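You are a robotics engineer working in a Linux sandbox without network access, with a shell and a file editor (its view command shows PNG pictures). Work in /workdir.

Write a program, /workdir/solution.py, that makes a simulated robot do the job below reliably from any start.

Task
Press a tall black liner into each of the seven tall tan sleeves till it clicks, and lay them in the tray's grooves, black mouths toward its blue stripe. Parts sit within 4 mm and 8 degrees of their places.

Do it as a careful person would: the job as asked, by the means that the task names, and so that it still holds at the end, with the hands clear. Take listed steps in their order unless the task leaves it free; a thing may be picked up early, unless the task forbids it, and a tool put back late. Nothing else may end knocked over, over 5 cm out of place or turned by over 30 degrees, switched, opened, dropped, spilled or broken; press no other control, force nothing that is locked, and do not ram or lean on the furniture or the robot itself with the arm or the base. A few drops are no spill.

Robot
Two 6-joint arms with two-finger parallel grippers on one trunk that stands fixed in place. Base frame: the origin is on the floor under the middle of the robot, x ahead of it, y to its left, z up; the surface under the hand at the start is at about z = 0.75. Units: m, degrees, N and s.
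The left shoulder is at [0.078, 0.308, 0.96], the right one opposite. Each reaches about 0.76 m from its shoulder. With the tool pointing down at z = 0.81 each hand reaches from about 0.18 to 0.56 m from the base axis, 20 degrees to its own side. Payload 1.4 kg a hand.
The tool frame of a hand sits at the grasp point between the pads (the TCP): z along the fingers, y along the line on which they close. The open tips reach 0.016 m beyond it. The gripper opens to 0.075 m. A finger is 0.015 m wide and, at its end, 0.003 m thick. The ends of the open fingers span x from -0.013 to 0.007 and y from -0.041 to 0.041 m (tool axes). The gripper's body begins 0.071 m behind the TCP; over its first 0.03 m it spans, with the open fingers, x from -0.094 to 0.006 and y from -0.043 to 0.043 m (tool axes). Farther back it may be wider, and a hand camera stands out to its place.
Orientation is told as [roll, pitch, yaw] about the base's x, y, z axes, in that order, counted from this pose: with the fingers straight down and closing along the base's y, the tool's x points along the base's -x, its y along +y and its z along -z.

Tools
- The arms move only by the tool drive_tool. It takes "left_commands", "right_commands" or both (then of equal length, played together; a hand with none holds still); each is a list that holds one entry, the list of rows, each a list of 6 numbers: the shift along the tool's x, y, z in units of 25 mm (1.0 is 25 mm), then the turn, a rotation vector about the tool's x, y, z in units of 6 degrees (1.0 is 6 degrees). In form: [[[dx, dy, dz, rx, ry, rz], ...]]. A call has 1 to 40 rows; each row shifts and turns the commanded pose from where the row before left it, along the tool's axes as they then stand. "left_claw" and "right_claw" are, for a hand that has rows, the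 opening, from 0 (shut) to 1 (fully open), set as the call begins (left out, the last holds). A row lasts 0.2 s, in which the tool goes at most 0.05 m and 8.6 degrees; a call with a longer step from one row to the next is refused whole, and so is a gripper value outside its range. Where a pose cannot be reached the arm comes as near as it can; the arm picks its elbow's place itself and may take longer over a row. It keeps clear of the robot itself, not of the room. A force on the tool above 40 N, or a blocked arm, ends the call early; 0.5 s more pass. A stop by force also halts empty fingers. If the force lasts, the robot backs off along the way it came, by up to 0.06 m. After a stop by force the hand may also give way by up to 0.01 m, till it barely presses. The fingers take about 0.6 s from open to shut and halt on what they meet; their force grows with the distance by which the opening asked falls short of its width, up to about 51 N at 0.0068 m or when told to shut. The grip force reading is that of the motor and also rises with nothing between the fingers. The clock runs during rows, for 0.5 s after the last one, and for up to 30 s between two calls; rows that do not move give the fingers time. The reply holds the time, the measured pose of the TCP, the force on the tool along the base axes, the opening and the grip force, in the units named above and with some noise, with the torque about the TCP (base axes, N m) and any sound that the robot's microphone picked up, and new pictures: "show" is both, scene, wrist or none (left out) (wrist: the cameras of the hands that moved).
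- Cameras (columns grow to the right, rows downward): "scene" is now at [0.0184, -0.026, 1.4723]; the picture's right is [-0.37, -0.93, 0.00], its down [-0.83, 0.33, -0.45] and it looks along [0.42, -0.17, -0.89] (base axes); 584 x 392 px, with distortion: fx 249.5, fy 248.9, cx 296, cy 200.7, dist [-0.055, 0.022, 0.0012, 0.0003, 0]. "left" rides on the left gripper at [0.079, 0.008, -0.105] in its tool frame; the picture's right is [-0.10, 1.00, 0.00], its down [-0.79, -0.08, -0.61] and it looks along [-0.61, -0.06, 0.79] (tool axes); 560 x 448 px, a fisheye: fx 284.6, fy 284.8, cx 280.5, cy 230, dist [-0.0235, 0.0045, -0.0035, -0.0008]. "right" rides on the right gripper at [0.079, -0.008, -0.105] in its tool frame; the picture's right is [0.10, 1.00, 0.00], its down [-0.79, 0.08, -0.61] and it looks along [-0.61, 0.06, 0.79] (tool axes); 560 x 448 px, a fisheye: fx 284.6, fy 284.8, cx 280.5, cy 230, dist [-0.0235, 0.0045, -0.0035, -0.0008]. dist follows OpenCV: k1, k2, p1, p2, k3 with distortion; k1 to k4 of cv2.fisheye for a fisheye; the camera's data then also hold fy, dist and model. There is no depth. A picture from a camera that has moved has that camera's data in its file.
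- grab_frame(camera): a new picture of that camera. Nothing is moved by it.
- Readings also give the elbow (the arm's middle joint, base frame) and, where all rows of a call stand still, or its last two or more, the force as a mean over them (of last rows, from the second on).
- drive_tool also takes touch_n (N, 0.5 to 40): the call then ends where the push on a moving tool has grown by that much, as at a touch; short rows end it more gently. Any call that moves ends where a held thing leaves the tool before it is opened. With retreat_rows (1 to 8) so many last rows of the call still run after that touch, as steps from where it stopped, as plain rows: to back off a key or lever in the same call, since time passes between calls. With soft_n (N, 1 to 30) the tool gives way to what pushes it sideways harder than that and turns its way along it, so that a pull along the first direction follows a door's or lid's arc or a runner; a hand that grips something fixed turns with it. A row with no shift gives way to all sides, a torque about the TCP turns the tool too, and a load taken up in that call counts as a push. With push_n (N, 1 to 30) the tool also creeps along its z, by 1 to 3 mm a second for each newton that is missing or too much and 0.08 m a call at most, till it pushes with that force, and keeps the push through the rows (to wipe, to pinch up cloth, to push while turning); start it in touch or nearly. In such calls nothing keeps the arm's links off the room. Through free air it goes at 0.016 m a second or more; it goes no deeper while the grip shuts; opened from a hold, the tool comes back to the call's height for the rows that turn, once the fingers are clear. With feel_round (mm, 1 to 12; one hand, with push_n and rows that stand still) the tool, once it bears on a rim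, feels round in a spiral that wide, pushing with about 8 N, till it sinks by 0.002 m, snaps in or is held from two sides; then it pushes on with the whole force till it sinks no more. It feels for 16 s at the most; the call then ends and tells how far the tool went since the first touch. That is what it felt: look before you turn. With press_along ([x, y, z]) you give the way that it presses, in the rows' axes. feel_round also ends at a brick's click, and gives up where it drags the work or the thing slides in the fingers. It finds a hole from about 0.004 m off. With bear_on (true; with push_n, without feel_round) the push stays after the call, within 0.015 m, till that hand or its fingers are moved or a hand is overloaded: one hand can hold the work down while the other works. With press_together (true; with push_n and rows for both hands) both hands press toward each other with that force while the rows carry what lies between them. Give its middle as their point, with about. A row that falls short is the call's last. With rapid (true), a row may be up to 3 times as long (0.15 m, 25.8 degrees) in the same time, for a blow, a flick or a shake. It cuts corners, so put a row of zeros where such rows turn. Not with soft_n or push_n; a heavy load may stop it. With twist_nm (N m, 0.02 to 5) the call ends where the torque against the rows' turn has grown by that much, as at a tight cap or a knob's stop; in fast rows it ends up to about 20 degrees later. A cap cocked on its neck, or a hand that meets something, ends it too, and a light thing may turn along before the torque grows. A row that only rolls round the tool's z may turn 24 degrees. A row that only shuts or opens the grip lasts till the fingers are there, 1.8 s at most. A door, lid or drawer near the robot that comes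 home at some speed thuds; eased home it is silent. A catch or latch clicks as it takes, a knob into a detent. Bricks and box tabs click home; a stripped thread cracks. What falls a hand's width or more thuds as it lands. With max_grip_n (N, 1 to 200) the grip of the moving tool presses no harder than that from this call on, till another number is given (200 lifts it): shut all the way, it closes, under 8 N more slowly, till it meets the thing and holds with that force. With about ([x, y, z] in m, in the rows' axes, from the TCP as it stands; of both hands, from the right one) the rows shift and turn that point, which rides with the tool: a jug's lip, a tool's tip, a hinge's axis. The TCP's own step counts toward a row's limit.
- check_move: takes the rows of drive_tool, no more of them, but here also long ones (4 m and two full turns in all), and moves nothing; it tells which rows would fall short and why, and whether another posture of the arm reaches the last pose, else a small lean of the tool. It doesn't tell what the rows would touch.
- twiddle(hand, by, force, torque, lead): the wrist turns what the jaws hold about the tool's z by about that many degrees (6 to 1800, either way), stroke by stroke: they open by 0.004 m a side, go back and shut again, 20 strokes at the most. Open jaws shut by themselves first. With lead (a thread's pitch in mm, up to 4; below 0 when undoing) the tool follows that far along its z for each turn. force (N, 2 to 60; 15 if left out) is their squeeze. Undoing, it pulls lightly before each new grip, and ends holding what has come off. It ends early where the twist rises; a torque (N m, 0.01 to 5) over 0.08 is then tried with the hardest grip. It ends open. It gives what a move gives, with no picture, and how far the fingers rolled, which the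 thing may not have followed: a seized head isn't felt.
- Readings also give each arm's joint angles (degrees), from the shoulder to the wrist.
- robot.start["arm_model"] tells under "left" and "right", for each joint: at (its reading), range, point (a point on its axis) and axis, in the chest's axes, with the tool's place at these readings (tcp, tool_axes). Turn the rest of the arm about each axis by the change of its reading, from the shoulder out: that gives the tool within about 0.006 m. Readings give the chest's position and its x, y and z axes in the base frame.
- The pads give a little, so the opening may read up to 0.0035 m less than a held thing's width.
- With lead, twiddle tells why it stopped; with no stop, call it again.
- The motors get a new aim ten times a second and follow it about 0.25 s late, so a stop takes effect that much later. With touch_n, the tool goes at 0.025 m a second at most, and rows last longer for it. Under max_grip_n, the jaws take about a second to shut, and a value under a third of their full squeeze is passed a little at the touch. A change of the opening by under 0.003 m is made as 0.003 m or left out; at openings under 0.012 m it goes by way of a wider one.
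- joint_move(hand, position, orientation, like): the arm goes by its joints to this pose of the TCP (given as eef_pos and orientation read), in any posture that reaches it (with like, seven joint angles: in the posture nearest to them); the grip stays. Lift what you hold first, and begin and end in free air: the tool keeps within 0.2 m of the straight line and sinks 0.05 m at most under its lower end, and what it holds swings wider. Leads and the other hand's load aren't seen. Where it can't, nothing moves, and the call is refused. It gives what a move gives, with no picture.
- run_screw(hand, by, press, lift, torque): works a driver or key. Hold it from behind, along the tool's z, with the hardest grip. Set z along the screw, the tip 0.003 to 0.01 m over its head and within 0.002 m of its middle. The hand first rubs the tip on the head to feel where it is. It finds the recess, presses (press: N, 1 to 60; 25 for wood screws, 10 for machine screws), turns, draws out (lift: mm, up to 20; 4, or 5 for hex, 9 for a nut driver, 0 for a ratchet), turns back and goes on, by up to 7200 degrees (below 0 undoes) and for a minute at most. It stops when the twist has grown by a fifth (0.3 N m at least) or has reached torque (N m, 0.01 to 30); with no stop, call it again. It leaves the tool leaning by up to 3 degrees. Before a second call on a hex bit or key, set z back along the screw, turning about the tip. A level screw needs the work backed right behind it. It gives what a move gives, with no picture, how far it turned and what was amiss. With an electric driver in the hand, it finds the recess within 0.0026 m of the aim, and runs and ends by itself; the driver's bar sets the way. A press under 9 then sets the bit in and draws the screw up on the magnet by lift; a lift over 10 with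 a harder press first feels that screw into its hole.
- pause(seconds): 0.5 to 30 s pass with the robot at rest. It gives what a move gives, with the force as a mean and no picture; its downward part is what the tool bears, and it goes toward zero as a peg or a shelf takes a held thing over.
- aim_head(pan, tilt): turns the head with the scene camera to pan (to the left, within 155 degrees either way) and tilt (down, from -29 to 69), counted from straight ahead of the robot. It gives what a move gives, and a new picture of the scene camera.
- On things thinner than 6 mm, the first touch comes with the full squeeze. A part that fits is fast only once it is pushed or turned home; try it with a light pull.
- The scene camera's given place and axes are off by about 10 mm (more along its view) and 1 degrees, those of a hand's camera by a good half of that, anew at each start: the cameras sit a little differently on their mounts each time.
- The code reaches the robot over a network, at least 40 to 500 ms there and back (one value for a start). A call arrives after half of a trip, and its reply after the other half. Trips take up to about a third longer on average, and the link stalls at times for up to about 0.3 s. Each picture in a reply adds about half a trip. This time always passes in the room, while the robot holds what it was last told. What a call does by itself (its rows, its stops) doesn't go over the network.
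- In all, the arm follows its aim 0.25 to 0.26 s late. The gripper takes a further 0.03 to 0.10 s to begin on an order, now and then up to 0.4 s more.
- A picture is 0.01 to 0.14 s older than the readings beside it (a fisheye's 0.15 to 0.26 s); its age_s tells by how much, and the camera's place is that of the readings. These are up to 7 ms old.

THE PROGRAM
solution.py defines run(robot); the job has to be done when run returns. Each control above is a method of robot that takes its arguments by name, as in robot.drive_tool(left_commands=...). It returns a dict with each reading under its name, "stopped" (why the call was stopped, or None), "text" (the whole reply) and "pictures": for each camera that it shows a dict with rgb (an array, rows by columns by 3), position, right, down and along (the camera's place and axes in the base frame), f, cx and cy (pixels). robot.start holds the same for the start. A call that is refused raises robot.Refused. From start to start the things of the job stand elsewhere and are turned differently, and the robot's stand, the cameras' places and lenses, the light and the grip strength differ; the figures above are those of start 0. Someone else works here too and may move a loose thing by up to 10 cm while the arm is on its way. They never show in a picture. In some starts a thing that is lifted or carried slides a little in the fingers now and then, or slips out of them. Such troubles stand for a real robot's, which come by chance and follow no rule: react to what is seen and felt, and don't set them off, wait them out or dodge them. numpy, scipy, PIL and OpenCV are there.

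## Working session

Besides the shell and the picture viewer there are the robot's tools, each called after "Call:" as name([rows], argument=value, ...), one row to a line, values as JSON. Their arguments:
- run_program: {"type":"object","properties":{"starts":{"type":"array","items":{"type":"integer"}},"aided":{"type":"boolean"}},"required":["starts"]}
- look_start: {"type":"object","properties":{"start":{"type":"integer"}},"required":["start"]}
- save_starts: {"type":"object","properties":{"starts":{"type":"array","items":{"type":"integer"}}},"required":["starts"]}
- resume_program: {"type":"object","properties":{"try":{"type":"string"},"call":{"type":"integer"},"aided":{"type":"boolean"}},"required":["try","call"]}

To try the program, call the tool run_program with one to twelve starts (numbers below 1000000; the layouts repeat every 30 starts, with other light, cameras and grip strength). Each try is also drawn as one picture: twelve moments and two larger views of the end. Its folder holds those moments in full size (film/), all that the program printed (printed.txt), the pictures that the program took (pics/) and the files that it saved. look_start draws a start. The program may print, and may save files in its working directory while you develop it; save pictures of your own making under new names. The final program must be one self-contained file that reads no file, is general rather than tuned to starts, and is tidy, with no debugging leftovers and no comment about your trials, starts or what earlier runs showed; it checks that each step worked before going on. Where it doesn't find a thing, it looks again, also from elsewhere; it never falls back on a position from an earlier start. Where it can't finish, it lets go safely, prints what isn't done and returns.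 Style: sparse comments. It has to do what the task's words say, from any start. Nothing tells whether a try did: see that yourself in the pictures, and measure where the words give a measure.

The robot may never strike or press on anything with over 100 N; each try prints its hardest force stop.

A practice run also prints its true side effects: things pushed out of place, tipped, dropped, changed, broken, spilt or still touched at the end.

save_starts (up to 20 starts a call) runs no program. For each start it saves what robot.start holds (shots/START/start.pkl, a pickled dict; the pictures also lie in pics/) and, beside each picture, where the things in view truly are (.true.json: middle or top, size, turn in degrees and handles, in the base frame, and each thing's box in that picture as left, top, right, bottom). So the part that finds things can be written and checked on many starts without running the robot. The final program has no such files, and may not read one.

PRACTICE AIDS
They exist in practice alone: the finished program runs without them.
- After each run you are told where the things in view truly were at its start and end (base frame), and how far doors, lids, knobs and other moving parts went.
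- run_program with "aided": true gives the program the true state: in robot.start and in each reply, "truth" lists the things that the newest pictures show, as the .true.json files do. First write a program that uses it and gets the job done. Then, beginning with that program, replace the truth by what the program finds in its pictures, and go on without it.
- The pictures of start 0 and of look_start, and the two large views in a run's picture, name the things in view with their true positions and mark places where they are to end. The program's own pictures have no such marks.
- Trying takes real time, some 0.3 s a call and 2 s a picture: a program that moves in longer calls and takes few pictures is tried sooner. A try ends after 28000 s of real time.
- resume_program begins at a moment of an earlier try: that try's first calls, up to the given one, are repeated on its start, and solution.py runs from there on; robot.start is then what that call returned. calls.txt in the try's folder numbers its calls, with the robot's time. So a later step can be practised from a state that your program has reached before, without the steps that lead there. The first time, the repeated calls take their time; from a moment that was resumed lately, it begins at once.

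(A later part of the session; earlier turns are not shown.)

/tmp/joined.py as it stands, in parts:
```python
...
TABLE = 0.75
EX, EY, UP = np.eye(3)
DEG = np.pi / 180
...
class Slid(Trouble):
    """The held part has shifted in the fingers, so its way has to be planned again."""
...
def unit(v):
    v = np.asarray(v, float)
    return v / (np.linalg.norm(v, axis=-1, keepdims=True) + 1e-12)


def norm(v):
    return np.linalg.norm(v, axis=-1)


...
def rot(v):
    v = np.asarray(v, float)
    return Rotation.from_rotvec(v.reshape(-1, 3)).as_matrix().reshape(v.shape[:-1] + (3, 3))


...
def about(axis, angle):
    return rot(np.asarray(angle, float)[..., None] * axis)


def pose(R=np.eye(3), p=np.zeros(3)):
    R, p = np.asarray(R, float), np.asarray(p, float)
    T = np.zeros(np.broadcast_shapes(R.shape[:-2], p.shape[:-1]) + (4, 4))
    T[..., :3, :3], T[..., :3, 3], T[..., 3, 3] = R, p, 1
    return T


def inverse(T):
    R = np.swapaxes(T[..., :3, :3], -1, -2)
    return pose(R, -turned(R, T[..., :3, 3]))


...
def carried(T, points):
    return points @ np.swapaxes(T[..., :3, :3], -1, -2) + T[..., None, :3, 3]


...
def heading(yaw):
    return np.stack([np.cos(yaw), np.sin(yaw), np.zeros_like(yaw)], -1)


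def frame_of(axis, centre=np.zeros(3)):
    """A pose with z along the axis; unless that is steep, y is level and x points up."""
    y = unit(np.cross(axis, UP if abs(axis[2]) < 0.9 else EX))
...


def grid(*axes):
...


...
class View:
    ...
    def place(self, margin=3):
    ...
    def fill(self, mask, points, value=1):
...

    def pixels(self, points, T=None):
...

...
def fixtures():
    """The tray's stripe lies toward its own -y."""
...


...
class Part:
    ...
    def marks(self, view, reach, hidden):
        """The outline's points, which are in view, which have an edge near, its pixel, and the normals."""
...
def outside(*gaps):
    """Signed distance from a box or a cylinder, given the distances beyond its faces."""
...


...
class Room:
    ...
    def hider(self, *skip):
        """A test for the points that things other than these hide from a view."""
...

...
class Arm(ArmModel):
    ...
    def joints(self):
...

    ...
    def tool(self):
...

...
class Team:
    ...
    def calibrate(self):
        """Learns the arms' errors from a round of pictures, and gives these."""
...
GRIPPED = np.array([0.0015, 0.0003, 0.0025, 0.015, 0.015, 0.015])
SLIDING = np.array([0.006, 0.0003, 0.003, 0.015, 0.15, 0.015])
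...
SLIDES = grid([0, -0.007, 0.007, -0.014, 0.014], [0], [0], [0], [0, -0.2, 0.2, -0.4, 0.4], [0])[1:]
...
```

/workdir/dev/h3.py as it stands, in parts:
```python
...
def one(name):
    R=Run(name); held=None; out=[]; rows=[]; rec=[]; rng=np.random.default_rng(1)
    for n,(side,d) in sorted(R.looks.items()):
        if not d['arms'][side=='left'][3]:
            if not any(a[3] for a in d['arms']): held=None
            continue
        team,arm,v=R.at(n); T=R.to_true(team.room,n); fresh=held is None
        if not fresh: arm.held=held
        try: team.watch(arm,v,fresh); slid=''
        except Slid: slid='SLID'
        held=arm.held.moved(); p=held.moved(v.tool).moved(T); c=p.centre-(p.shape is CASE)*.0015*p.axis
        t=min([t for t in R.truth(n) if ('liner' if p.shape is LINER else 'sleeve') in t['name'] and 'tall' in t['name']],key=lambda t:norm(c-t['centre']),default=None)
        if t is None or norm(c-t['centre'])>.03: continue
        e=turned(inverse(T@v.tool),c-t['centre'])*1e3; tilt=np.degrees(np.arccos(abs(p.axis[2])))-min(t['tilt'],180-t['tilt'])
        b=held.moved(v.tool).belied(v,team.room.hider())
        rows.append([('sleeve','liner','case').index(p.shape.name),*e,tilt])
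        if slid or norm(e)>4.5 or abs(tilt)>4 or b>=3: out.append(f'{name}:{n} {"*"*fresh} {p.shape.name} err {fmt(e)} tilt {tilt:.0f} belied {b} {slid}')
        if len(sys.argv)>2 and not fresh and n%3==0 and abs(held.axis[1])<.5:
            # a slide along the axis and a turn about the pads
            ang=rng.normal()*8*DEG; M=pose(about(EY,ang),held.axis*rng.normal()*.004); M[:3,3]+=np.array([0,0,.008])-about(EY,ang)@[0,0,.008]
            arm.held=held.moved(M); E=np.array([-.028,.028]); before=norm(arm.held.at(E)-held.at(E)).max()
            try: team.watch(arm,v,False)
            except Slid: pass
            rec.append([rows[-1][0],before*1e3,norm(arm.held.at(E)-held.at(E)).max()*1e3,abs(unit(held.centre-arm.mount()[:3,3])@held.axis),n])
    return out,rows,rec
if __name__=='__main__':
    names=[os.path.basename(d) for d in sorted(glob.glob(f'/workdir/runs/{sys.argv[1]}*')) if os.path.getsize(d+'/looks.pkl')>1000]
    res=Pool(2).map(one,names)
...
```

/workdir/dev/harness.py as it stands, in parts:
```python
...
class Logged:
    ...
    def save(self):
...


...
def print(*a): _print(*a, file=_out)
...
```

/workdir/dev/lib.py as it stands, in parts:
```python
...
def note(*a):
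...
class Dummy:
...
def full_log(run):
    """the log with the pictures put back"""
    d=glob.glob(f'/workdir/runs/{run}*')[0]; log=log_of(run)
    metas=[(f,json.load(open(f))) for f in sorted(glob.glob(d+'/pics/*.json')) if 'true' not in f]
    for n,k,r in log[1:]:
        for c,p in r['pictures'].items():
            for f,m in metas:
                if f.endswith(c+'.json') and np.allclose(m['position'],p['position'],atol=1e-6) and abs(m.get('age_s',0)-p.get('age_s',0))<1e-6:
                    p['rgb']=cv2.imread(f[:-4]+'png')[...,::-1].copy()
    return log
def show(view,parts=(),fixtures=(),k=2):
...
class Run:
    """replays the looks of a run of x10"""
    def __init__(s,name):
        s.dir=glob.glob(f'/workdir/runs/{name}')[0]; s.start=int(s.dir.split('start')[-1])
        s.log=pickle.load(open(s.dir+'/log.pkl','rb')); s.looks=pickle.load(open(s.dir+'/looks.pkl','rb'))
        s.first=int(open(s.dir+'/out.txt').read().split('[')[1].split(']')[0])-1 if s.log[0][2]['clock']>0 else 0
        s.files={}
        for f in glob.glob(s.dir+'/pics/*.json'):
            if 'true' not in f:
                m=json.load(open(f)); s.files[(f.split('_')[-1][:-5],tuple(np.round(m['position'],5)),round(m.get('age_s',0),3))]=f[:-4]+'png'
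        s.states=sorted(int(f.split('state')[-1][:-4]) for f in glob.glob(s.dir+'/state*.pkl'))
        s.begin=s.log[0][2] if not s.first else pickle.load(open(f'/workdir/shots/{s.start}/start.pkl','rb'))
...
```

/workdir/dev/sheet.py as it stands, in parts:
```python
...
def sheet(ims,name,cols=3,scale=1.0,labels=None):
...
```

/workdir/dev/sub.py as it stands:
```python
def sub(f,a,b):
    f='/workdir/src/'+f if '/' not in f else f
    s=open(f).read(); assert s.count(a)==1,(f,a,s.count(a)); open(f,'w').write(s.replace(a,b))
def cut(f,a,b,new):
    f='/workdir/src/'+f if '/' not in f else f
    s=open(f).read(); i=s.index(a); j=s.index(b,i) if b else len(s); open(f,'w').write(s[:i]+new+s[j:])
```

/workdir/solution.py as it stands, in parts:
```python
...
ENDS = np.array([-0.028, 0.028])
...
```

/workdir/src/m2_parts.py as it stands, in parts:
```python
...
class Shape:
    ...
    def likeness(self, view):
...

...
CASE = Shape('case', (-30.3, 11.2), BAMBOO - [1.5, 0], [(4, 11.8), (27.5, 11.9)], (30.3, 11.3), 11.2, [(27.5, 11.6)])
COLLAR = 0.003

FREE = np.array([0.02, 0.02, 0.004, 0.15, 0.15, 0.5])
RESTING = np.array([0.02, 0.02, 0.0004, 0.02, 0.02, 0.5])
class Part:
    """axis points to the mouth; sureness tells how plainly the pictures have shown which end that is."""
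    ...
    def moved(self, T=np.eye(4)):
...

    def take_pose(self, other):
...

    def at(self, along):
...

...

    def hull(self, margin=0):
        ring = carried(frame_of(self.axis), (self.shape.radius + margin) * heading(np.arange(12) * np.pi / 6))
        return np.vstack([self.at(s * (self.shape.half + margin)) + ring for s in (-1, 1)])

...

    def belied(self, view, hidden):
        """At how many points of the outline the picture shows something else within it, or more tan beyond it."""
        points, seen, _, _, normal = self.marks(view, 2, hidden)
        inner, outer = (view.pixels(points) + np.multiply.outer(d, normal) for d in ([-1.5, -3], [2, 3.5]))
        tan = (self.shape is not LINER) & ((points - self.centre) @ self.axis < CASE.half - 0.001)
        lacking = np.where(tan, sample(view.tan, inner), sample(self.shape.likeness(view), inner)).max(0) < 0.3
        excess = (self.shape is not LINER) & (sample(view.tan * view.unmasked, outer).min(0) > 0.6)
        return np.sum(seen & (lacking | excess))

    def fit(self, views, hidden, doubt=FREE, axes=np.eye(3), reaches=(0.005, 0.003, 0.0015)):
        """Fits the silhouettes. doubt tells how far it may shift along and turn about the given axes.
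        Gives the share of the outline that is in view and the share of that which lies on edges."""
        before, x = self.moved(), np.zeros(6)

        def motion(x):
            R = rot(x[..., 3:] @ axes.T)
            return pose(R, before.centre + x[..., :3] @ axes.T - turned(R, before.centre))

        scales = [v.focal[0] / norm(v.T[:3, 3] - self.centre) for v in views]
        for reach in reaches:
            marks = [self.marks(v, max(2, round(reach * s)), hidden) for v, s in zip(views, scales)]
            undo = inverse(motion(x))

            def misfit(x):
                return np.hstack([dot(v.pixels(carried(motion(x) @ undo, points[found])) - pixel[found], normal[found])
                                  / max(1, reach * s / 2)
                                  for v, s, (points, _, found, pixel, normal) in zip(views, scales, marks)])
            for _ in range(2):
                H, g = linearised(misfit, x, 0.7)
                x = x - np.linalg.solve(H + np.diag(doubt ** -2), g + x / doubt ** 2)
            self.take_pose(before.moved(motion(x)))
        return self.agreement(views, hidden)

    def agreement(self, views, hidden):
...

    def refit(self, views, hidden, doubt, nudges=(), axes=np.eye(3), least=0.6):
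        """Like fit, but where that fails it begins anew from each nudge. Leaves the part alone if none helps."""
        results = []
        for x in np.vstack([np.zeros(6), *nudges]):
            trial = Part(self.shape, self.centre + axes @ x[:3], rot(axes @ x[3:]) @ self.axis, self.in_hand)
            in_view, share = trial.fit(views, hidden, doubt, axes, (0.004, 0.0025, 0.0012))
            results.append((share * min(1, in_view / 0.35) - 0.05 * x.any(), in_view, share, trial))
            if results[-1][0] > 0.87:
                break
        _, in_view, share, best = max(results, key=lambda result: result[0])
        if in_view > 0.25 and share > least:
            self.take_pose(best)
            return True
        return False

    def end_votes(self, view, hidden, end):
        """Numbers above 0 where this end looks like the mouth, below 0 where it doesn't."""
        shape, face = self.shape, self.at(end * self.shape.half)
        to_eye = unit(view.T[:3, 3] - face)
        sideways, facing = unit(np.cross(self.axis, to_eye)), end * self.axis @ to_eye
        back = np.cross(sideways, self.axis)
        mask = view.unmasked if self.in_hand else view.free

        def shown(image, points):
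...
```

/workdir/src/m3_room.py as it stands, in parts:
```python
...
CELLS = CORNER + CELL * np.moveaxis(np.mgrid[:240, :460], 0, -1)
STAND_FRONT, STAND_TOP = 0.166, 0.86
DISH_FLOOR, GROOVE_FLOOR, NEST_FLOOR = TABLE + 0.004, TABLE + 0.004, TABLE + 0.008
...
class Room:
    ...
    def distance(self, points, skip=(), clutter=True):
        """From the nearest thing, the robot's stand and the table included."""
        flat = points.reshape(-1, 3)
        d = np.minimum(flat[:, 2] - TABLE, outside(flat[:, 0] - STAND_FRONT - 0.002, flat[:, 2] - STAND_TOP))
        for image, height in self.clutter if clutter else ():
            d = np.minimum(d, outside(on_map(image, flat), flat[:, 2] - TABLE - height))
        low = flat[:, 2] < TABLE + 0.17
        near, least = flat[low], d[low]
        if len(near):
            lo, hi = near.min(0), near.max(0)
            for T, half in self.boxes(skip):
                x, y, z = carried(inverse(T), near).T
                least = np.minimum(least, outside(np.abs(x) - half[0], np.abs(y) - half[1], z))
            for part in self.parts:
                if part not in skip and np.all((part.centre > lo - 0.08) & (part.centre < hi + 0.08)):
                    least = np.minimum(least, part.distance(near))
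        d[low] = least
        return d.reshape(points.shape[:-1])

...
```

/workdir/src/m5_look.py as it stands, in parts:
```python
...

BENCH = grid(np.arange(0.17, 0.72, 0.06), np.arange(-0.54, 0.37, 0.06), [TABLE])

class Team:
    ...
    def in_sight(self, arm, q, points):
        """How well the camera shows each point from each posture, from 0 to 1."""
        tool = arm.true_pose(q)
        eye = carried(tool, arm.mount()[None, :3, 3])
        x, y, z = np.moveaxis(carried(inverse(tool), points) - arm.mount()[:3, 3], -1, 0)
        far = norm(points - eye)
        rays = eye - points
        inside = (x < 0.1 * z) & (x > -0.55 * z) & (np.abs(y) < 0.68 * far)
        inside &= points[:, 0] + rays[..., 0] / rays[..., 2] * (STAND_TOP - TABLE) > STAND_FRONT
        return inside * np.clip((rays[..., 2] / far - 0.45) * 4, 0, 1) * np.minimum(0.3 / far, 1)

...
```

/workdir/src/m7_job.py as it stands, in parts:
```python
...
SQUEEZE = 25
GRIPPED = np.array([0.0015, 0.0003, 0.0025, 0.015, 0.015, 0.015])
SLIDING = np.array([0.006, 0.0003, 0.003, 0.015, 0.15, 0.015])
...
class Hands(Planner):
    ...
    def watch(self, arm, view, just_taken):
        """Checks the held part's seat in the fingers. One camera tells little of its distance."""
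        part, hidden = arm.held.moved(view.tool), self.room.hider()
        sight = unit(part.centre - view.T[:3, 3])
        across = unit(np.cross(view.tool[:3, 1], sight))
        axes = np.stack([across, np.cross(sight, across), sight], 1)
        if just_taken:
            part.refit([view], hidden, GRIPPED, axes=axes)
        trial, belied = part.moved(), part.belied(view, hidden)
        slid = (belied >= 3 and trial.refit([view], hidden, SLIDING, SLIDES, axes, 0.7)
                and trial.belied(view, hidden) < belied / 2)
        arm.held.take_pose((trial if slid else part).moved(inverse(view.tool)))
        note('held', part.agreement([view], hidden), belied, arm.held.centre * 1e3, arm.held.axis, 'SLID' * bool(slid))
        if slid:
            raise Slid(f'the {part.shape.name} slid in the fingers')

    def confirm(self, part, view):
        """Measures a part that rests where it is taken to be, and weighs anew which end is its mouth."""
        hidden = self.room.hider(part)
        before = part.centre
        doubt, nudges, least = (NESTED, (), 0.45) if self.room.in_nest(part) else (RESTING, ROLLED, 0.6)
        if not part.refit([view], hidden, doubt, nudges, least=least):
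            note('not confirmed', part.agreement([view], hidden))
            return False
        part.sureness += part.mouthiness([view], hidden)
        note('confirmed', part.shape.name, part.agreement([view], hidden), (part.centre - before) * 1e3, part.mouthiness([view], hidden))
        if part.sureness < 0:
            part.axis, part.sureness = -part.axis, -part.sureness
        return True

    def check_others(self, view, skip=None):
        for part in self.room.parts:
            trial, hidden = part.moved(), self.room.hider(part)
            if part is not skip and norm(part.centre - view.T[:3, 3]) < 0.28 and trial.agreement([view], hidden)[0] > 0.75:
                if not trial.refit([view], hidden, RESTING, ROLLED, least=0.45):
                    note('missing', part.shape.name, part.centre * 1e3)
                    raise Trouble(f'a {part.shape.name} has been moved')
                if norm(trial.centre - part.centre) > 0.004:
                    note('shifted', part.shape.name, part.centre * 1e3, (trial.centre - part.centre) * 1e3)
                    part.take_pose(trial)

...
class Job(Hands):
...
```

View /workdir/view/a.png

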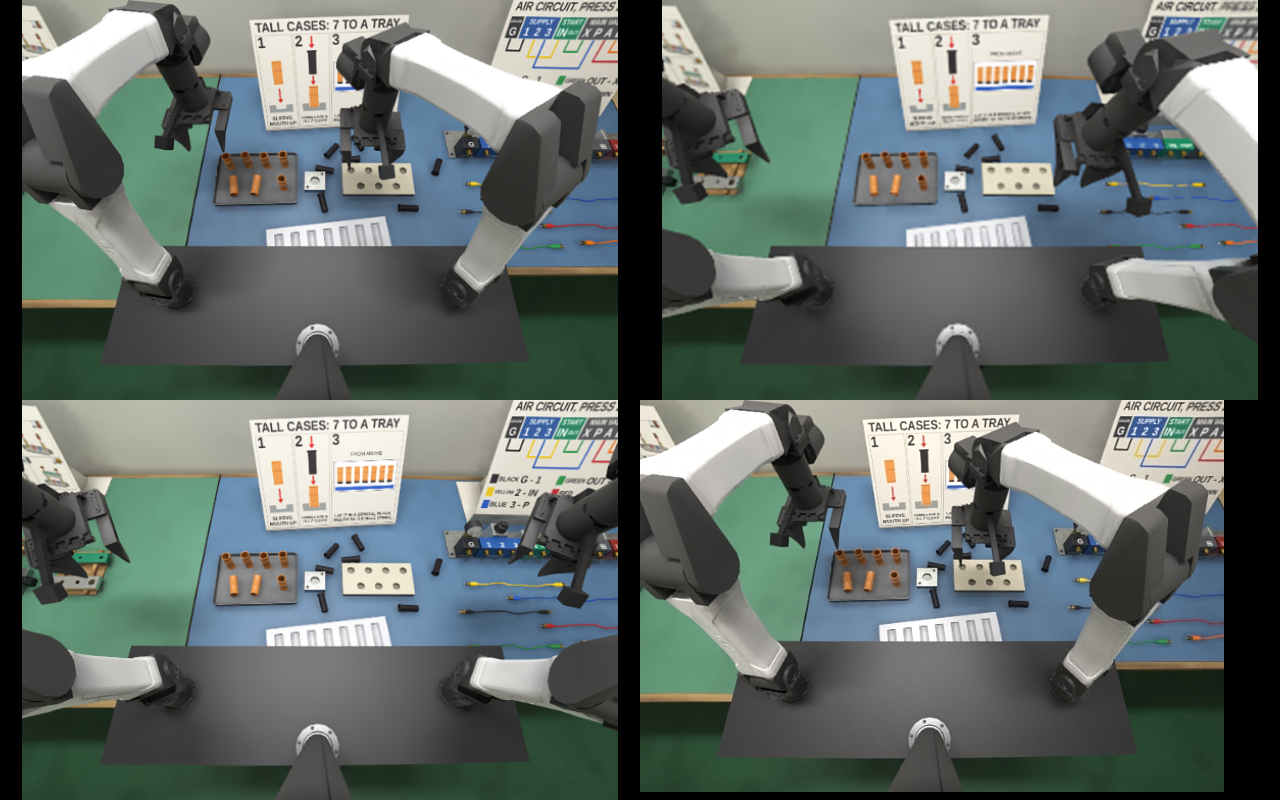

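```bash
cd /workdir/dev; cat > _e.py <<'E'
from sub import *
sub('m3_room.py',"STAND_FRONT, STAND_TOP = 0.166, 0.86","STAND_FRONT, STAND_BOTTOM, STAND_TOP = 0.166, 0.83, 0.86")
sub('m3_room.py',"""        d = np.minimum(flat[:, 2] - TABLE, outside(flat[:, 0] - STAND_FRONT - 0.002, flat[:, 2] - STAND_TOP))
""","""        plate = np.maximum(flat[:, 2] - STAND_TOP, STAND_BOTTOM - flat[:, 2])
        d = np.minimum(flat[:, 2] - TABLE, outside(flat[:, 0] - STAND_FRONT - 0.002, plate))
""")
sub('m7_job.py',"GRIPPED = np.array([0.0015, 0.0003, 0.0025,","GRIPPED = np.array([0.0015, 0.0003, 0.001,")
E
python _e.py; cat > c1.py <<'E'
# replays the first calibration of a run on its logged pictures
from lib import *
def replay(name,limit=20):
    log=full_log(name); start=log[0][2]; shots=[r for n,k,r in log[1:] if r['pictures']]
    team=Job(Dummy(start)); it=iter(shots); views=[]
    def travel(arm,q,**k):
        r=next(it)
        while arm.side not in r['pictures']: r=next(it)
        for a in team.arms: a.reply=r
    picture=team.picture
    def logged(arm):
        if views: print(len(views),[f.where is not None for f in team.room.fixtures],{team.room.fixtures.index(f):int(m[0].sum()) for f,m in views[-1].marks.items()})
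        views.append(picture(arm)); return views[-1]
    team.travel=travel; team.vantage=lambda arm,*a: arm.joints(); team.picture=logged
    try: team.calibrate()
    except (StopIteration,Trouble) as e: print(repr(e))
    return team,views
if __name__=='__main__':
    team,views=replay(sys.argv[1])
    print([f.where for f in team.room.fixtures])
    ims=[]
    for v in views[:12]:
        v.place(); img=show(v,(),team.room.fixtures,2)[::-1,::-1].copy()
        for z,c in((.86,(0,255,0)),(.83,(255,255,0)),(.80,(0,255,255))):
            for u in v.pixels(grid([.166],np.arange(-.4,.3,.01),[z])): cv2.circle(img,tuple((u*2).astype(int).tolist()),2,c,-1)
        ims.append(img[::-1,::-1][500:])
    sheet([ims[k] for k in (1,2,3,5,8,10)],'a',2,.7)
E
OMP_NUM_THREADS=1 python c1.py 026_start7
```

```text
Traceback (most recent call last):
  File "/workdir/dev/c1.py", line 19, in <module>
    team,views=replay(sys.argv[1])
               ~~~~~~^^^^^^^^^^^^^
  File "/workdir/dev/c1.py", line 15, in replay
    try: team.calibrate()
         ~~~~~~~~~~~~~~^^
  File "/tmp/joined.py", line 1326, in calibrate
    error = inverse(arm.nominal_mount) @ calibration.find_fingers(View(arm, arm.robot.start))
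                                                                  ~~~~^^^^^^^^^^^^^^^^^^^^^^
  File "/tmp/joined.py", line 210, in __init__
    self.rgb = cv2.GaussianBlur(picture['rgb'].astype(np.float32), (0, 0), 0.7)
                                ~~~~~~~^^^^^^^
KeyError: 'rgb'
```

View /workdir/view/a.png

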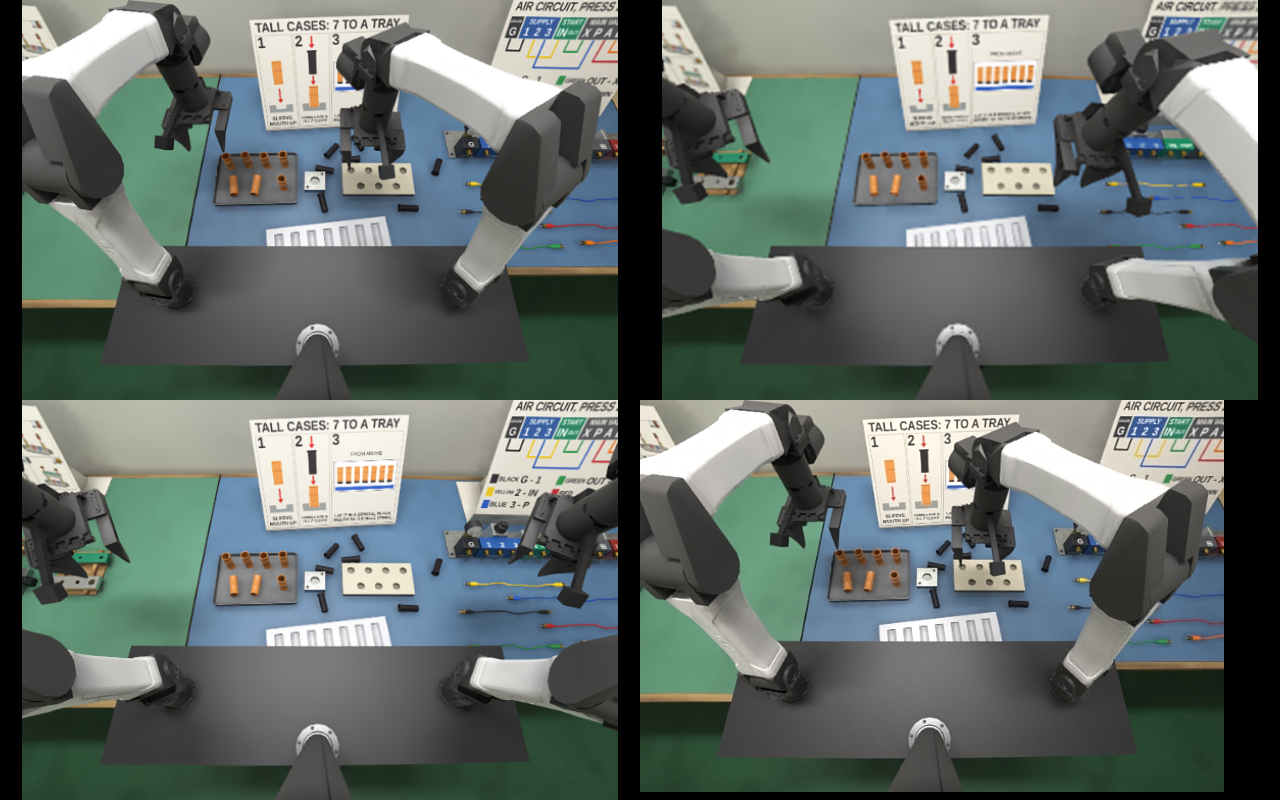

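```bash
cd /workdir/dev; sed -i "s/for n,k,r in log\[1:\]:\$/for n,k,r in log:/" lib.py; grep -n "for n,k,r in log" lib.py; OMP_NUM_THREADS=1 python c1.py 026_start7
```

```text
31:    for n,k,r in log:
60:    for n,k,r in log:
1 [False, True, True] {1: 133, 2: 32}
2 [True, True, True] {1: 140, 2: 32, 0: 120}
3 [True, True, True] {0: 123, 1: 132, 2: 32}
4 [True, True, True] {0: 44, 1: 142, 2: 32}
5 [True, True, True] {1: 142, 2: 32}
6 [True, True, True] {0: 84, 1: 128, 2: 32}
7 [True, True, True] {1: 142, 2: 32}
StopIteration()
[array([ 0.2 , -0.03, -1.46]), array([ 0.39, -0.17, -1.58]), array([ 0.38,  0.01, -3.15])]Traceback (most recent call last):
  File "/workdir/dev/c1.py", line 27, in <module>
    sheet([ims[k] for k in (1,2,3,5,8,10)],'a',2,.7)
           ~~~^^^
IndexError: list index out of range
```

```bash
cd /workdir/dev; sed -i "s/(1,2,3,5,8,10)/(1,2,3,5)/" c1.py; OMP_NUM_THREADS=1 python c1.py 026_start7 >/dev/null
```

```text
(no output)
```

View /workdir/view/a.png

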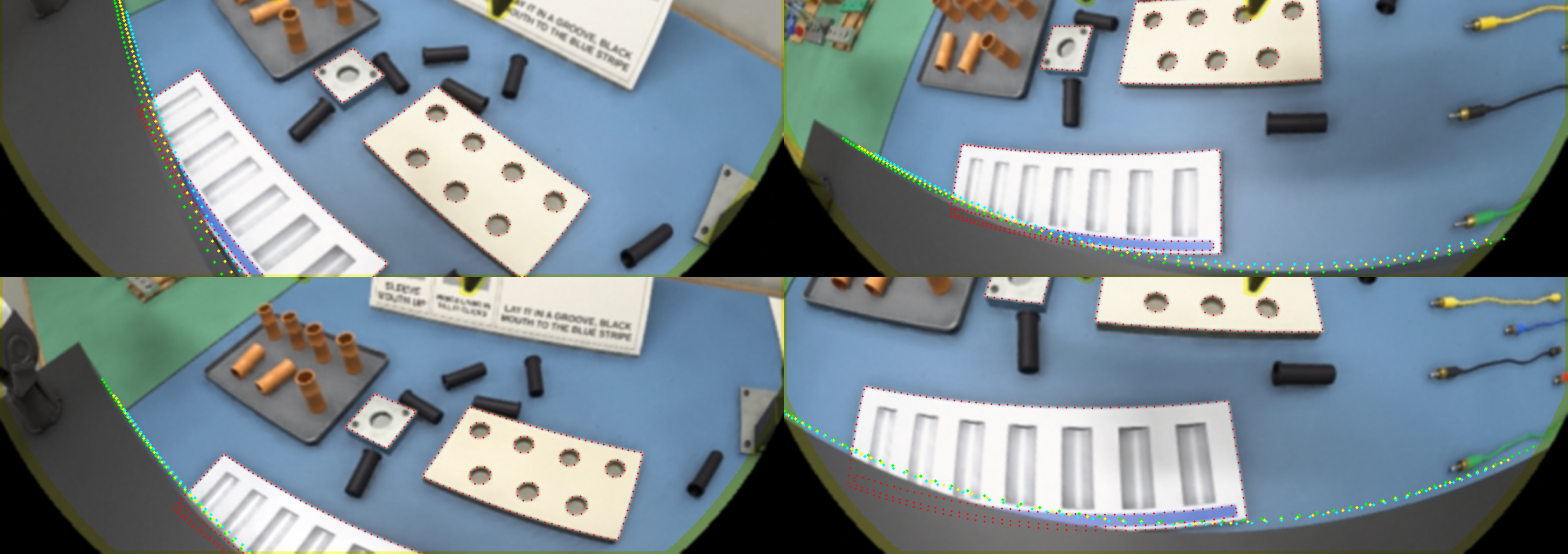

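```bash
cd /workdir/dev; cat > _e.py <<'E'
from sub import *
sub('m5_look.py',"BENCH = grid(np.arange(0.17, 0.72, 0.06),","BENCH = grid(np.arange(0.15, 0.72, 0.06),")
sub('m5_look.py',"""        inside &= points[:, 0] + rays[..., 0] / rays[..., 2] * (STAND_TOP - TABLE) > STAND_FRONT
""","""        for z in (STAND_BOTTOM, STAND_TOP):
            inside &= points[:, 0] + rays[..., 0] / rays[..., 2] * (z - TABLE) > STAND_FRONT
""")
cut('m2_parts.py',"    def belied(self","    def fit(self",'''    def coverage(self, view):
        """How much of its own colour the silhouette covers, less what else it covers (m2)."""
        mask = np.zeros(view.red.shape, np.uint8)
        view.fill(mask, self.hull(radius=self.shape.waist))
        pixels = np.sum(mask * view.unmasked * (2 * self.shape.likeness(view) - 1))
        return pixels * (norm(view.T[:3, 3] - self.centre) / view.focal[0]) ** 2

''')
sub('m2_parts.py',"""    def hull(self, margin=0):
        ring = carried(frame_of(self.axis), (self.shape.radius + margin) * heading(np.arange(12) * np.pi / 6))""","""    def hull(self, margin=0, radius=None):
        ring = carried(frame_of(self.axis), ((radius or self.shape.radius) + margin) * heading(np.arange(12) * np.pi / 6))""")
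E
python _e.py; cat > h4.py <<'E'
# coverage gain of the refit: on true poses (false alarms) and after made-up slides
from lib import *
from multiprocessing import Pool
import os
def cov(p,v):
    mask=np.zeros(v.red.shape,np.uint8); v.fill(mask,p.hull(radius=p.shape.waist))
    return np.sum(mask*v.unmasked*(2*p.shape.likeness(v)-1)),np.sum(mask*v.unmasked)
def one(name):
    R=Run(name); held=None; rows=[]; rng=np.random.default_rng(1)
    for n,(side,d) in sorted(R.looks.items()):
        if not d['arms'][side=='left'][3]:
            if not any(a[3] for a in d['arms']): held=None
            continue
        team,arm,v=R.at(n); hidden=team.room.hider(); fresh=held is None
        part=(arm.held if fresh else held).moved(v.tool)
        sight=unit(part.centre-v.T[:3,3]); across=unit(np.cross(v.tool[:3,1],sight)); axes=np.stack([across,np.cross(sight,across),sight],1)
        if fresh: part.refit([v],hidden,GRIPPED,axes=axes); held=part.moved(inverse(v.tool))
        E=np.array([-.028,.028]); axial=abs(sight@part.axis)
        for fake in (0,1) if n%2==0 and abs(held.axis[1])<.5 else (0,):
            ang=fake*rng.normal()*8*DEG; M=pose(about(EY,ang),fake*held.axis*rng.normal()*.004); M[:3,3]+=np.array([0,0,.008])-about(EY,ang)@[0,0,.008]
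            p=held.moved(M).moved(v.tool); t=p.moved(); s0=p.agreement([v],hidden)[1]
            ok=t.refit([v],hidden,SLIDING,SLIDES,axes,0.6); (c0,a0),(c1,a1)=cov(p,v),cov(t,v)
            rows.append([int(name.split('start')[1]),n,fake,('sleeve','liner','case').index(p.shape.name),axial,s0,t.agreement([v],hidden)[1],(c1-c0)/a0,c0/a0,norm(p.at(E)-part.at(E)).max()*1e3,norm(t.at(E)-part.at(E)).max()*1e3])
    return rows
if __name__=='__main__':
    names=[os.path.basename(d) for d in sorted(glob.glob(f'/workdir/runs/{sys.argv[1]}*')) if os.path.getsize(d+'/looks.pkl')>1000]
    A=np.array([x for r in Pool(2).map(one,names) for x in r]); np.save('/tmp/h4.npy',A)
    T=A[(A[:,2]==0)&(A[:,10]>2.5)]; print(len(A),len(T)); print(T[np.argsort(-T[:,7])][:25])
    F=A[(A[:,2]==1)&(A[:,9]>3)]
    for k in range(3):
        for lo,hi in((0,.8),(.8,1)):
            f=F[(F[:,3]==k)&(F[:,4]>lo)&(F[:,4]<=hi)]
            if len(f): print(k,lo,len(f),'gain q',np.percentile(f[:,7],[10,25,50,75]),'share before',np.percentile(f[:,5],[50,75,90]),'slide',np.percentile(f[:,9],[25,50,75]),'left',np.percentile(f[:,10],[25,50,75,90]))
E
time OMP_NUM_THREADS=1 python h4.py 026
```

```text
1035 71
[[  5.   468.     0.     1.     0.96   0.46   0.77   0.26   1.     0.    17.22]
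 [  2.   555.     0.     0.     0.99   0.67   1.     0.12   0.94   0.     6.44]
 [  2.   557.     0.     0.     0.98   0.67   1.     0.09   0.93   0.     6.44]
 [  3.   559.     0.     1.     0.94   0.59   0.69   0.08   0.95   0.     3.01]
 [  2.   558.     0.     0.     0.98   0.67   1.     0.08   0.94   0.     6.34]
 [  0.   367.     0.     2.     0.94   0.42   0.68   0.06   0.85   0.     2.69]
 [  0.   366.     0.     2.     0.94   0.5    0.92   0.03   0.83   0.     2.88]
 [  2.   666.     0.     0.     0.99   0.5    1.     0.03   0.89   0.     2.52]
 [  3.   522.     0.     0.     0.26   0.84   0.95   0.02   0.85   0.     6.76]
 [  3.   520.     0.     0.     0.28   0.84   0.9    0.02   0.81   0.     2.98]
 [  8.    82.     0.     2.     0.05   0.32   1.     0.02   0.91   0.     2.8 ]
 [  1.   635.     0.     2.     0.33   0.67   0.83   0.01   0.9    0.     2.83]
 [  3.   521.     0.     0.     0.26   0.84   0.9    0.01   0.84   0.     3.26]
 [  8.   218.     0.     0.     1.     0.71   1.     0.01   1.     0.    11.12]
 [  8.    83.     0.     2.     0.05   0.32   1.     0.01   0.92   0.     2.72]
 [  2.   343.     0.     2.     0.26   0.75   0.79   0.01   0.96   0.     4.63]
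 [  1.   634.     0.     2.     0.33   0.62   0.88   0.01   0.89   0.     3.34]
 [  1.   448.     0.     2.     0.33   0.71   0.75   0.01   0.95   0.     4.7 ]
 [  3.   495.     0.     2.     0.25   0.75   0.83   0.01   0.96   0.     4.25]
 [  3.   613.     0.     2.     0.25   0.75   0.83   0.     0.97   0.     4.72]
 [  8.   418.     0.     2.     0.06   0.79   0.79   0.     0.92   0.     3.92]
 [  5.   288.     0.     2.     0.95   0.55   0.76   0.     0.89   0.     3.09]
 [  0.   277.     0.     2.     0.31   0.83   0.92   0.     0.92   0.     2.64]
 [  4.    80.     0.     2.     0.15   0.96   1.     0.     0.94   0.     2.63]
 [  5.   289.     0.     2.     0.95   0.55   0.76   0.     0.91   0.     2.99]]
0 0 4 gain q [0.05 0.06 0.08 0.09] share before [0.34 0.36 0.4 ] slide [4.78 5.21 5.58] left [2.1  3.02 4.24 4.99]
0 0.8 62 gain q [0.01 0.03 0.08 0.13] share before [0.2  0.49 0.67] slide [4.87 5.85 7.54] left [1.84 2.98 5.   7.82]
1 0 10 gain q [0.   0.03 0.06 0.09] share before [0.26 0.29 0.54] slide [5.12 7.1  8.16] left [1.31 3.22 5.06 6.9 ]
1 0.8 64 gain q [-0.1  -0.    0.05  0.15] share before [0.08 0.31 0.48] slide [3.86 4.83 7.04] left [ 1.34  2.32  4.77 10.28]
2 0 88 gain q [0.   0.02 0.05 0.11] share before [0.28 0.38 0.54] slide [4.68 6.59 8.54] left [0.39 0.73 1.8  3.36]
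2 0.8 32 gain q [0.   0.03 0.1  0.15] share before [0.23 0.39 0.5 ] slide [4.71 7.71 8.74] left [ 1.27  2.95  7.85 17.53]
real	0m56.381s
user	1m41.422s
sys	0m0.625s
```

```bash
cd /workdir/dev; cat > _t.py <<'E'
import numpy as np
np.set_printoptions(suppress=True,precision=2,linewidth=200)
A=np.load('/tmp/h4.npy')
for after,more,gain in ((.8,.25,0),(.75,.25,0),(.8,.2,.02),(.7,.3,0),(.8,.3,-.02)):
    acc=(A[:,6]>after)&(A[:,6]>A[:,5]+more)&(A[:,7]>gain)
    T=A[(A[:,2]==0)&acc&(A[:,10]>2)]; F=(A[:,2]==1)&(A[:,9]>3)
    left=np.where(acc,A[:,10],A[:,9])[F]
    print(after,more,gain,'false',T[:,[0,1,10]].round(1).tolist(),'accepted',acc[F].mean().round(2),'left when accepted',np.percentile(A[F&acc,10],[50,75,90,97]),'unaccepted before',np.percentile(A[F&~acc,5],[50,75,90]))
T=A[A[:,2]==0]
for k in range(3): print(k,np.percentile(T[T[:,3]==k,5],[1,3,10,25,50]))
E
python _t.py
```

```text
0.8 0.25 0 false [[0.0, 366.0, 2.9], [2.0, 555.0, 6.4], [2.0, 557.0, 6.4], [2.0, 558.0, 6.3], [2.0, 666.0, 2.5], [2.0, 667.0, 2.4], [2.0, 668.0, 2.4], [8.0, 82.0, 2.8], [8.0, 83.0, 2.7], [8.0, 218.0, 11.1], [8.0, 222.0, 2.3]] accepted 0.69 left when accepted [1.56 3.24 5.54 9.82] unaccepted before [0.23 0.47 0.67]
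0.75 0.25 0 false [[0.0, 366.0, 2.9], [2.0, 555.0, 6.4], [2.0, 557.0, 6.4], [2.0, 558.0, 6.3], [2.0, 666.0, 2.5], [2.0, 667.0, 2.4], [2.0, 668.0, 2.4], [5.0, 468.0, 17.2], [8.0, 82.0, 2.8], [8.0, 83.0, 2.7], [8.0, 218.0, 11.1], [8.0, 222.0, 2.3]] accepted 0.76 left when accepted [ 1.54  3.32  5.96 12.09] unaccepted before [0.25 0.54 0.74]
0.8 0.2 0.02 false [[0.0, 366.0, 2.9], [2.0, 555.0, 6.4], [2.0, 557.0, 6.4], [2.0, 558.0, 6.3], [2.0, 666.0, 2.5], [2.0, 668.0, 2.4]] accepted 0.63 left when accepted [ 1.46  3.36  5.76 10.01] unaccepted before [0.26 0.5  0.65]
0.7 0.3 0 false [[0.0, 366.0, 2.9], [2.0, 555.0, 6.4], [2.0, 557.0, 6.4], [2.0, 558.0, 6.3], [2.0, 666.0, 2.5], [2.0, 667.0, 2.4], [2.0, 668.0, 2.4], [5.0, 468.0, 17.2], [8.0, 82.0, 2.8], [8.0, 83.0, 2.7], [8.0, 222.0, 2.3]] accepted 0.79 left when accepted [ 1.61  3.5   6.65 13.06] unaccepted before [0.37 0.62 0.75]
0.8 0.3 -0.02 false [[0.0, 366.0, 2.9], [2.0, 555.0, 6.4], [2.0, 557.0, 6.4], [2.0, 558.0, 6.3], [2.0, 666.0, 2.5], [2.0, 667.0, 2.4], [2.0, 668.0, 2.4], [8.0, 82.0, 2.8], [8.0, 83.0, 2.7], [8.0, 84.0, 2.6], [8.0, 222.0, 2.3]] accepted 0.71 left when accepted [1.46 3.2  5.58 9.76] unaccepted before [0.22 0.44 0.72]
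0 [0.   0.43 0.67 1.   1.  ]
1 [0.14 0.26 0.55 0.73 0.82]
2 [0.33 0.53 0.71 0.8  0.96]
```

```bash
cd /workdir/dev; sed -i 's/in ((.8,.25,0).*$/in ((.8,.3,-1),(.8,.3,-.04)):/' _t.py; python _t.py; python - <<'E'
import numpy as np
np.set_printoptions(suppress=True,precision=2,linewidth=200)
A=np.load('/tmp/h4.npy'); T=A[(A[:,2]==0)&(A[:,5]<.4)]; print(T[:,[0,1,3,4,5,6,7,8,10]])
E
```

```text
0.8 0.3 -1 false [[0.0, 366.0, 2.9], [2.0, 555.0, 6.4], [2.0, 557.0, 6.4], [2.0, 558.0, 6.3], [2.0, 666.0, 2.5], [2.0, 667.0, 2.4], [2.0, 668.0, 2.4], [3.0, 80.0, 19.5], [3.0, 81.0, 19.5], [3.0, 467.0, 19.7], [3.0, 595.0, 23.5], [8.0, 82.0, 2.8], [8.0, 83.0, 2.7], [8.0, 84.0, 2.6], [8.0, 222.0, 2.3], [8.0, 700.0, 18.8]] accepted 0.75 left when accepted [ 1.71  3.36  5.75 12.51] unaccepted before [0.2  0.44 0.74]
0.8 0.3 -0.04 false [[0.0, 366.0, 2.9], [2.0, 555.0, 6.4], [2.0, 557.0, 6.4], [2.0, 558.0, 6.3], [2.0, 666.0, 2.5], [2.0, 667.0, 2.4], [2.0, 668.0, 2.4], [8.0, 82.0, 2.8], [8.0, 83.0, 2.7], [8.0, 84.0, 2.6], [8.0, 222.0, 2.3]] accepted 0.73 left when accepted [1.6  3.19 5.53 9.68] unaccepted before [0.18 0.41 0.73]
0 [0.   0.43 0.67 1.   1.  ]
1 [0.14 0.26 0.55 0.73 0.82]
2 [0.33 0.53 0.71 0.8  0.96]
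[[  0.   328.     1.     0.95   0.2    0.8   -0.33   0.99  23.26]
 [  0.   435.     1.     0.95   0.31   0.78  -0.32   1.    22.87]
 [  0.   536.     1.     0.95   0.     0.8   -0.31   0.95  22.63]
 [  0.   537.     1.     0.95   0.13   0.88  -0.1    0.96   1.8 ]
 [  0.   538.     1.     0.95   0.13   0.88  -0.1    0.97   1.83]
 [  4.   320.     0.     1.     0.     1.     0.1    0.93   1.82]
 [  4.   321.     0.     1.     0.     1.     0.08   0.94   1.74]
 [  4.   359.     1.     0.96   0.36   0.8    0.11   0.86   1.89]
 [  4.   360.     1.     0.96   0.36   0.8    0.11   0.86   1.93]
 [  4.   361.     1.     0.96   0.36   0.8    0.11   0.86   1.94]
 [  4.   516.     1.     0.03   0.18   0.18   0.     1.     0.  ]
 [  5.   201.     0.     1.     0.     1.     0.04   0.98   1.52]
 [  5.   202.     0.     1.     0.11   1.     0.02   0.99   1.25]
 [  5.   504.     1.     0.96   0.25   0.92   0.09   0.83   1.81]
 [  5.   505.     1.     0.96   0.25   0.92   0.09   0.81   1.82]
 [  5.   704.     1.     0.9    0.31   0.31   0.     1.     0.  ]
 [  8.    82.     2.     0.05   0.32   1.     0.02   0.91   2.8 ]
 [  8.    83.     2.     0.05   0.32   1.     0.01   0.92   2.72]
 [  8.    84.     2.     0.05   0.32   0.96  -0.     0.94   2.63]
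 [  8.   183.     2.     0.95   0.33   0.78  -0.2    0.84  25.85]]
```

```bash
cd /workdir/dev; cat > _e.py <<'E'
from sub import *
cut('m2_parts.py',"    def coverage(self","    def fit(self",'''    def coverage(self, view):
        """By how many pixels its own colour outweighs others within the silhouette, and the silhouette's size."""
        mask = np.zeros(view.red.shape, np.uint8)
        view.fill(mask, self.hull(radius=self.shape.waist))
        mask = mask * (view.unmasked if self.in_hand else view.free)
        return np.sum(mask * (2 * self.shape.likeness(view) - 1)), mask.sum() + 1

''')
cut('m2_parts.py',"    def refit(self","    def end_votes",'''    def refit(self, view, hidden, doubt, nudges=(), axes=np.eye(3), least=0.6):
        """Like fit, but where that fails it begins anew from each nudge. Leaves the part alone if none helps."""
        results, (covered, size) = [], self.coverage(view)
        for x in np.vstack([np.zeros(6), *nudges]):
            trial = Part(self.shape, self.centre + axes @ x[:3], rot(axes @ x[3:]) @ self.axis, self.in_hand)
            in_view, share = trial.fit([view], hidden, doubt, axes, (0.004, 0.0025, 0.0012))
            share -= 4 * max(0, (covered - trial.coverage(view)[0]) / size - 0.04)
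            results.append((share * min(1, in_view / 0.35) - 0.05 * x.any(), in_view, share, trial))
            if results[-1][0] > 0.87:
                break
        _, in_view, share, best = max(results, key=lambda result: result[0])
        if in_view > 0.25 and share > least:
            self.take_pose(best)
            return True
        return False

''')
cut('m7_job.py',"        if just_taken:\n","    def confirm",'''        if just_taken:
            part.refit(view, hidden, GRIPPED, axes=axes)
        before, share = part.hull(), part.agreement([view], hidden)[1]
        if share < 0.7:
            part.refit(view, hidden, SLIDING, SLIDES, axes, max(0.8, share + 0.3))
        arm.held.take_pose(part.moved(inverse(view.tool)))
        note('held', share, part.agreement([view], hidden), arm.held.centre * 1e3, arm.held.axis)
        if norm(part.at(ENDS) - before).max() > 0.004:
            raise Slid(f'the {part.shape.name} slid in the fingers')

''')
sub('m7_job.py',"part.hull(), part.agree","part.at(ENDS), part.agree")
sub('m7_job.py',"part.refit([view], hidden, doubt, nudges","part.refit(view, hidden, doubt, nudges")
sub('m7_job.py',"trial.refit([view], hidden, RESTING","trial.refit(view, hidden, RESTING")
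sub('m2_parts.py',"COLLAR = 0.003\n","COLLAR, ENDS = 0.003, np.array([-0.028, 0.028])\n")
sub('/workdir/dev/h3.py',"        b=held.moved(v.tool).belied(v,team.room.hider())\n","        b=0\n")
E
python _e.py; time OMP_NUM_THREADS=1 python h3.py 026 1 | cut -c1-150
```

```text
026_start0:186 * case err [ 3.11 -3.97  0.56] tilt -1 belied 0 

026_start2:97 * case err [ 4.51 -1.77  0.76] tilt -0 belied 0 
026_start2:555 * sleeve err [-0.44 -1.88 -1.41] tilt -1 belied 0 SLID



026_start8:257  sleeve err [ 2.34 -0.24 -4.12] tilt -0 belied 0 
026_start8:258  sleeve err [ 2.05 -0.74 -4.19] tilt -0 belied 0 
sleeve 168 mean [ 0.15  0.12 -0.73 -0.04] sd [1.11 0.77 1.03 0.78]
    view 0.8 27 slide quartiles [ 3.84  4.08  6.86 10.76] left [2.22 3.27 4.21 7.12] worse 0.07407407407407407
liner 207 mean [-0.27  0.22  0.01  0.39] sd [0.94 0.7  1.   0.6 ]
    view 0 6 slide quartiles [ 7.    8.06  9.95 12.91] left [ 2.76  5.05  6.44 12.  ] worse 0.0
    view 0.8 21 slide quartiles [4.17 5.36 5.5  8.36] left [3.37 4.49 5.37 7.32] worse 0.0
case 302 mean [ 0.38 -0.   -0.39  0.08] sd [0.86 0.91 0.72 0.81]
    view 0 41 slide quartiles [ 3.93  5.55  7.46 14.86] left [0.5  0.94 2.33 4.6 ] worse 0.0
    view 0.8 13 slide quartiles [ 4.14  4.8   5.62 13.2 ] left [ 0.79  2.28 10.38 18.87] worse 0.15384615384615385
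real	0m38.270s
user	1m10.539s
sys	0m0.534s
```

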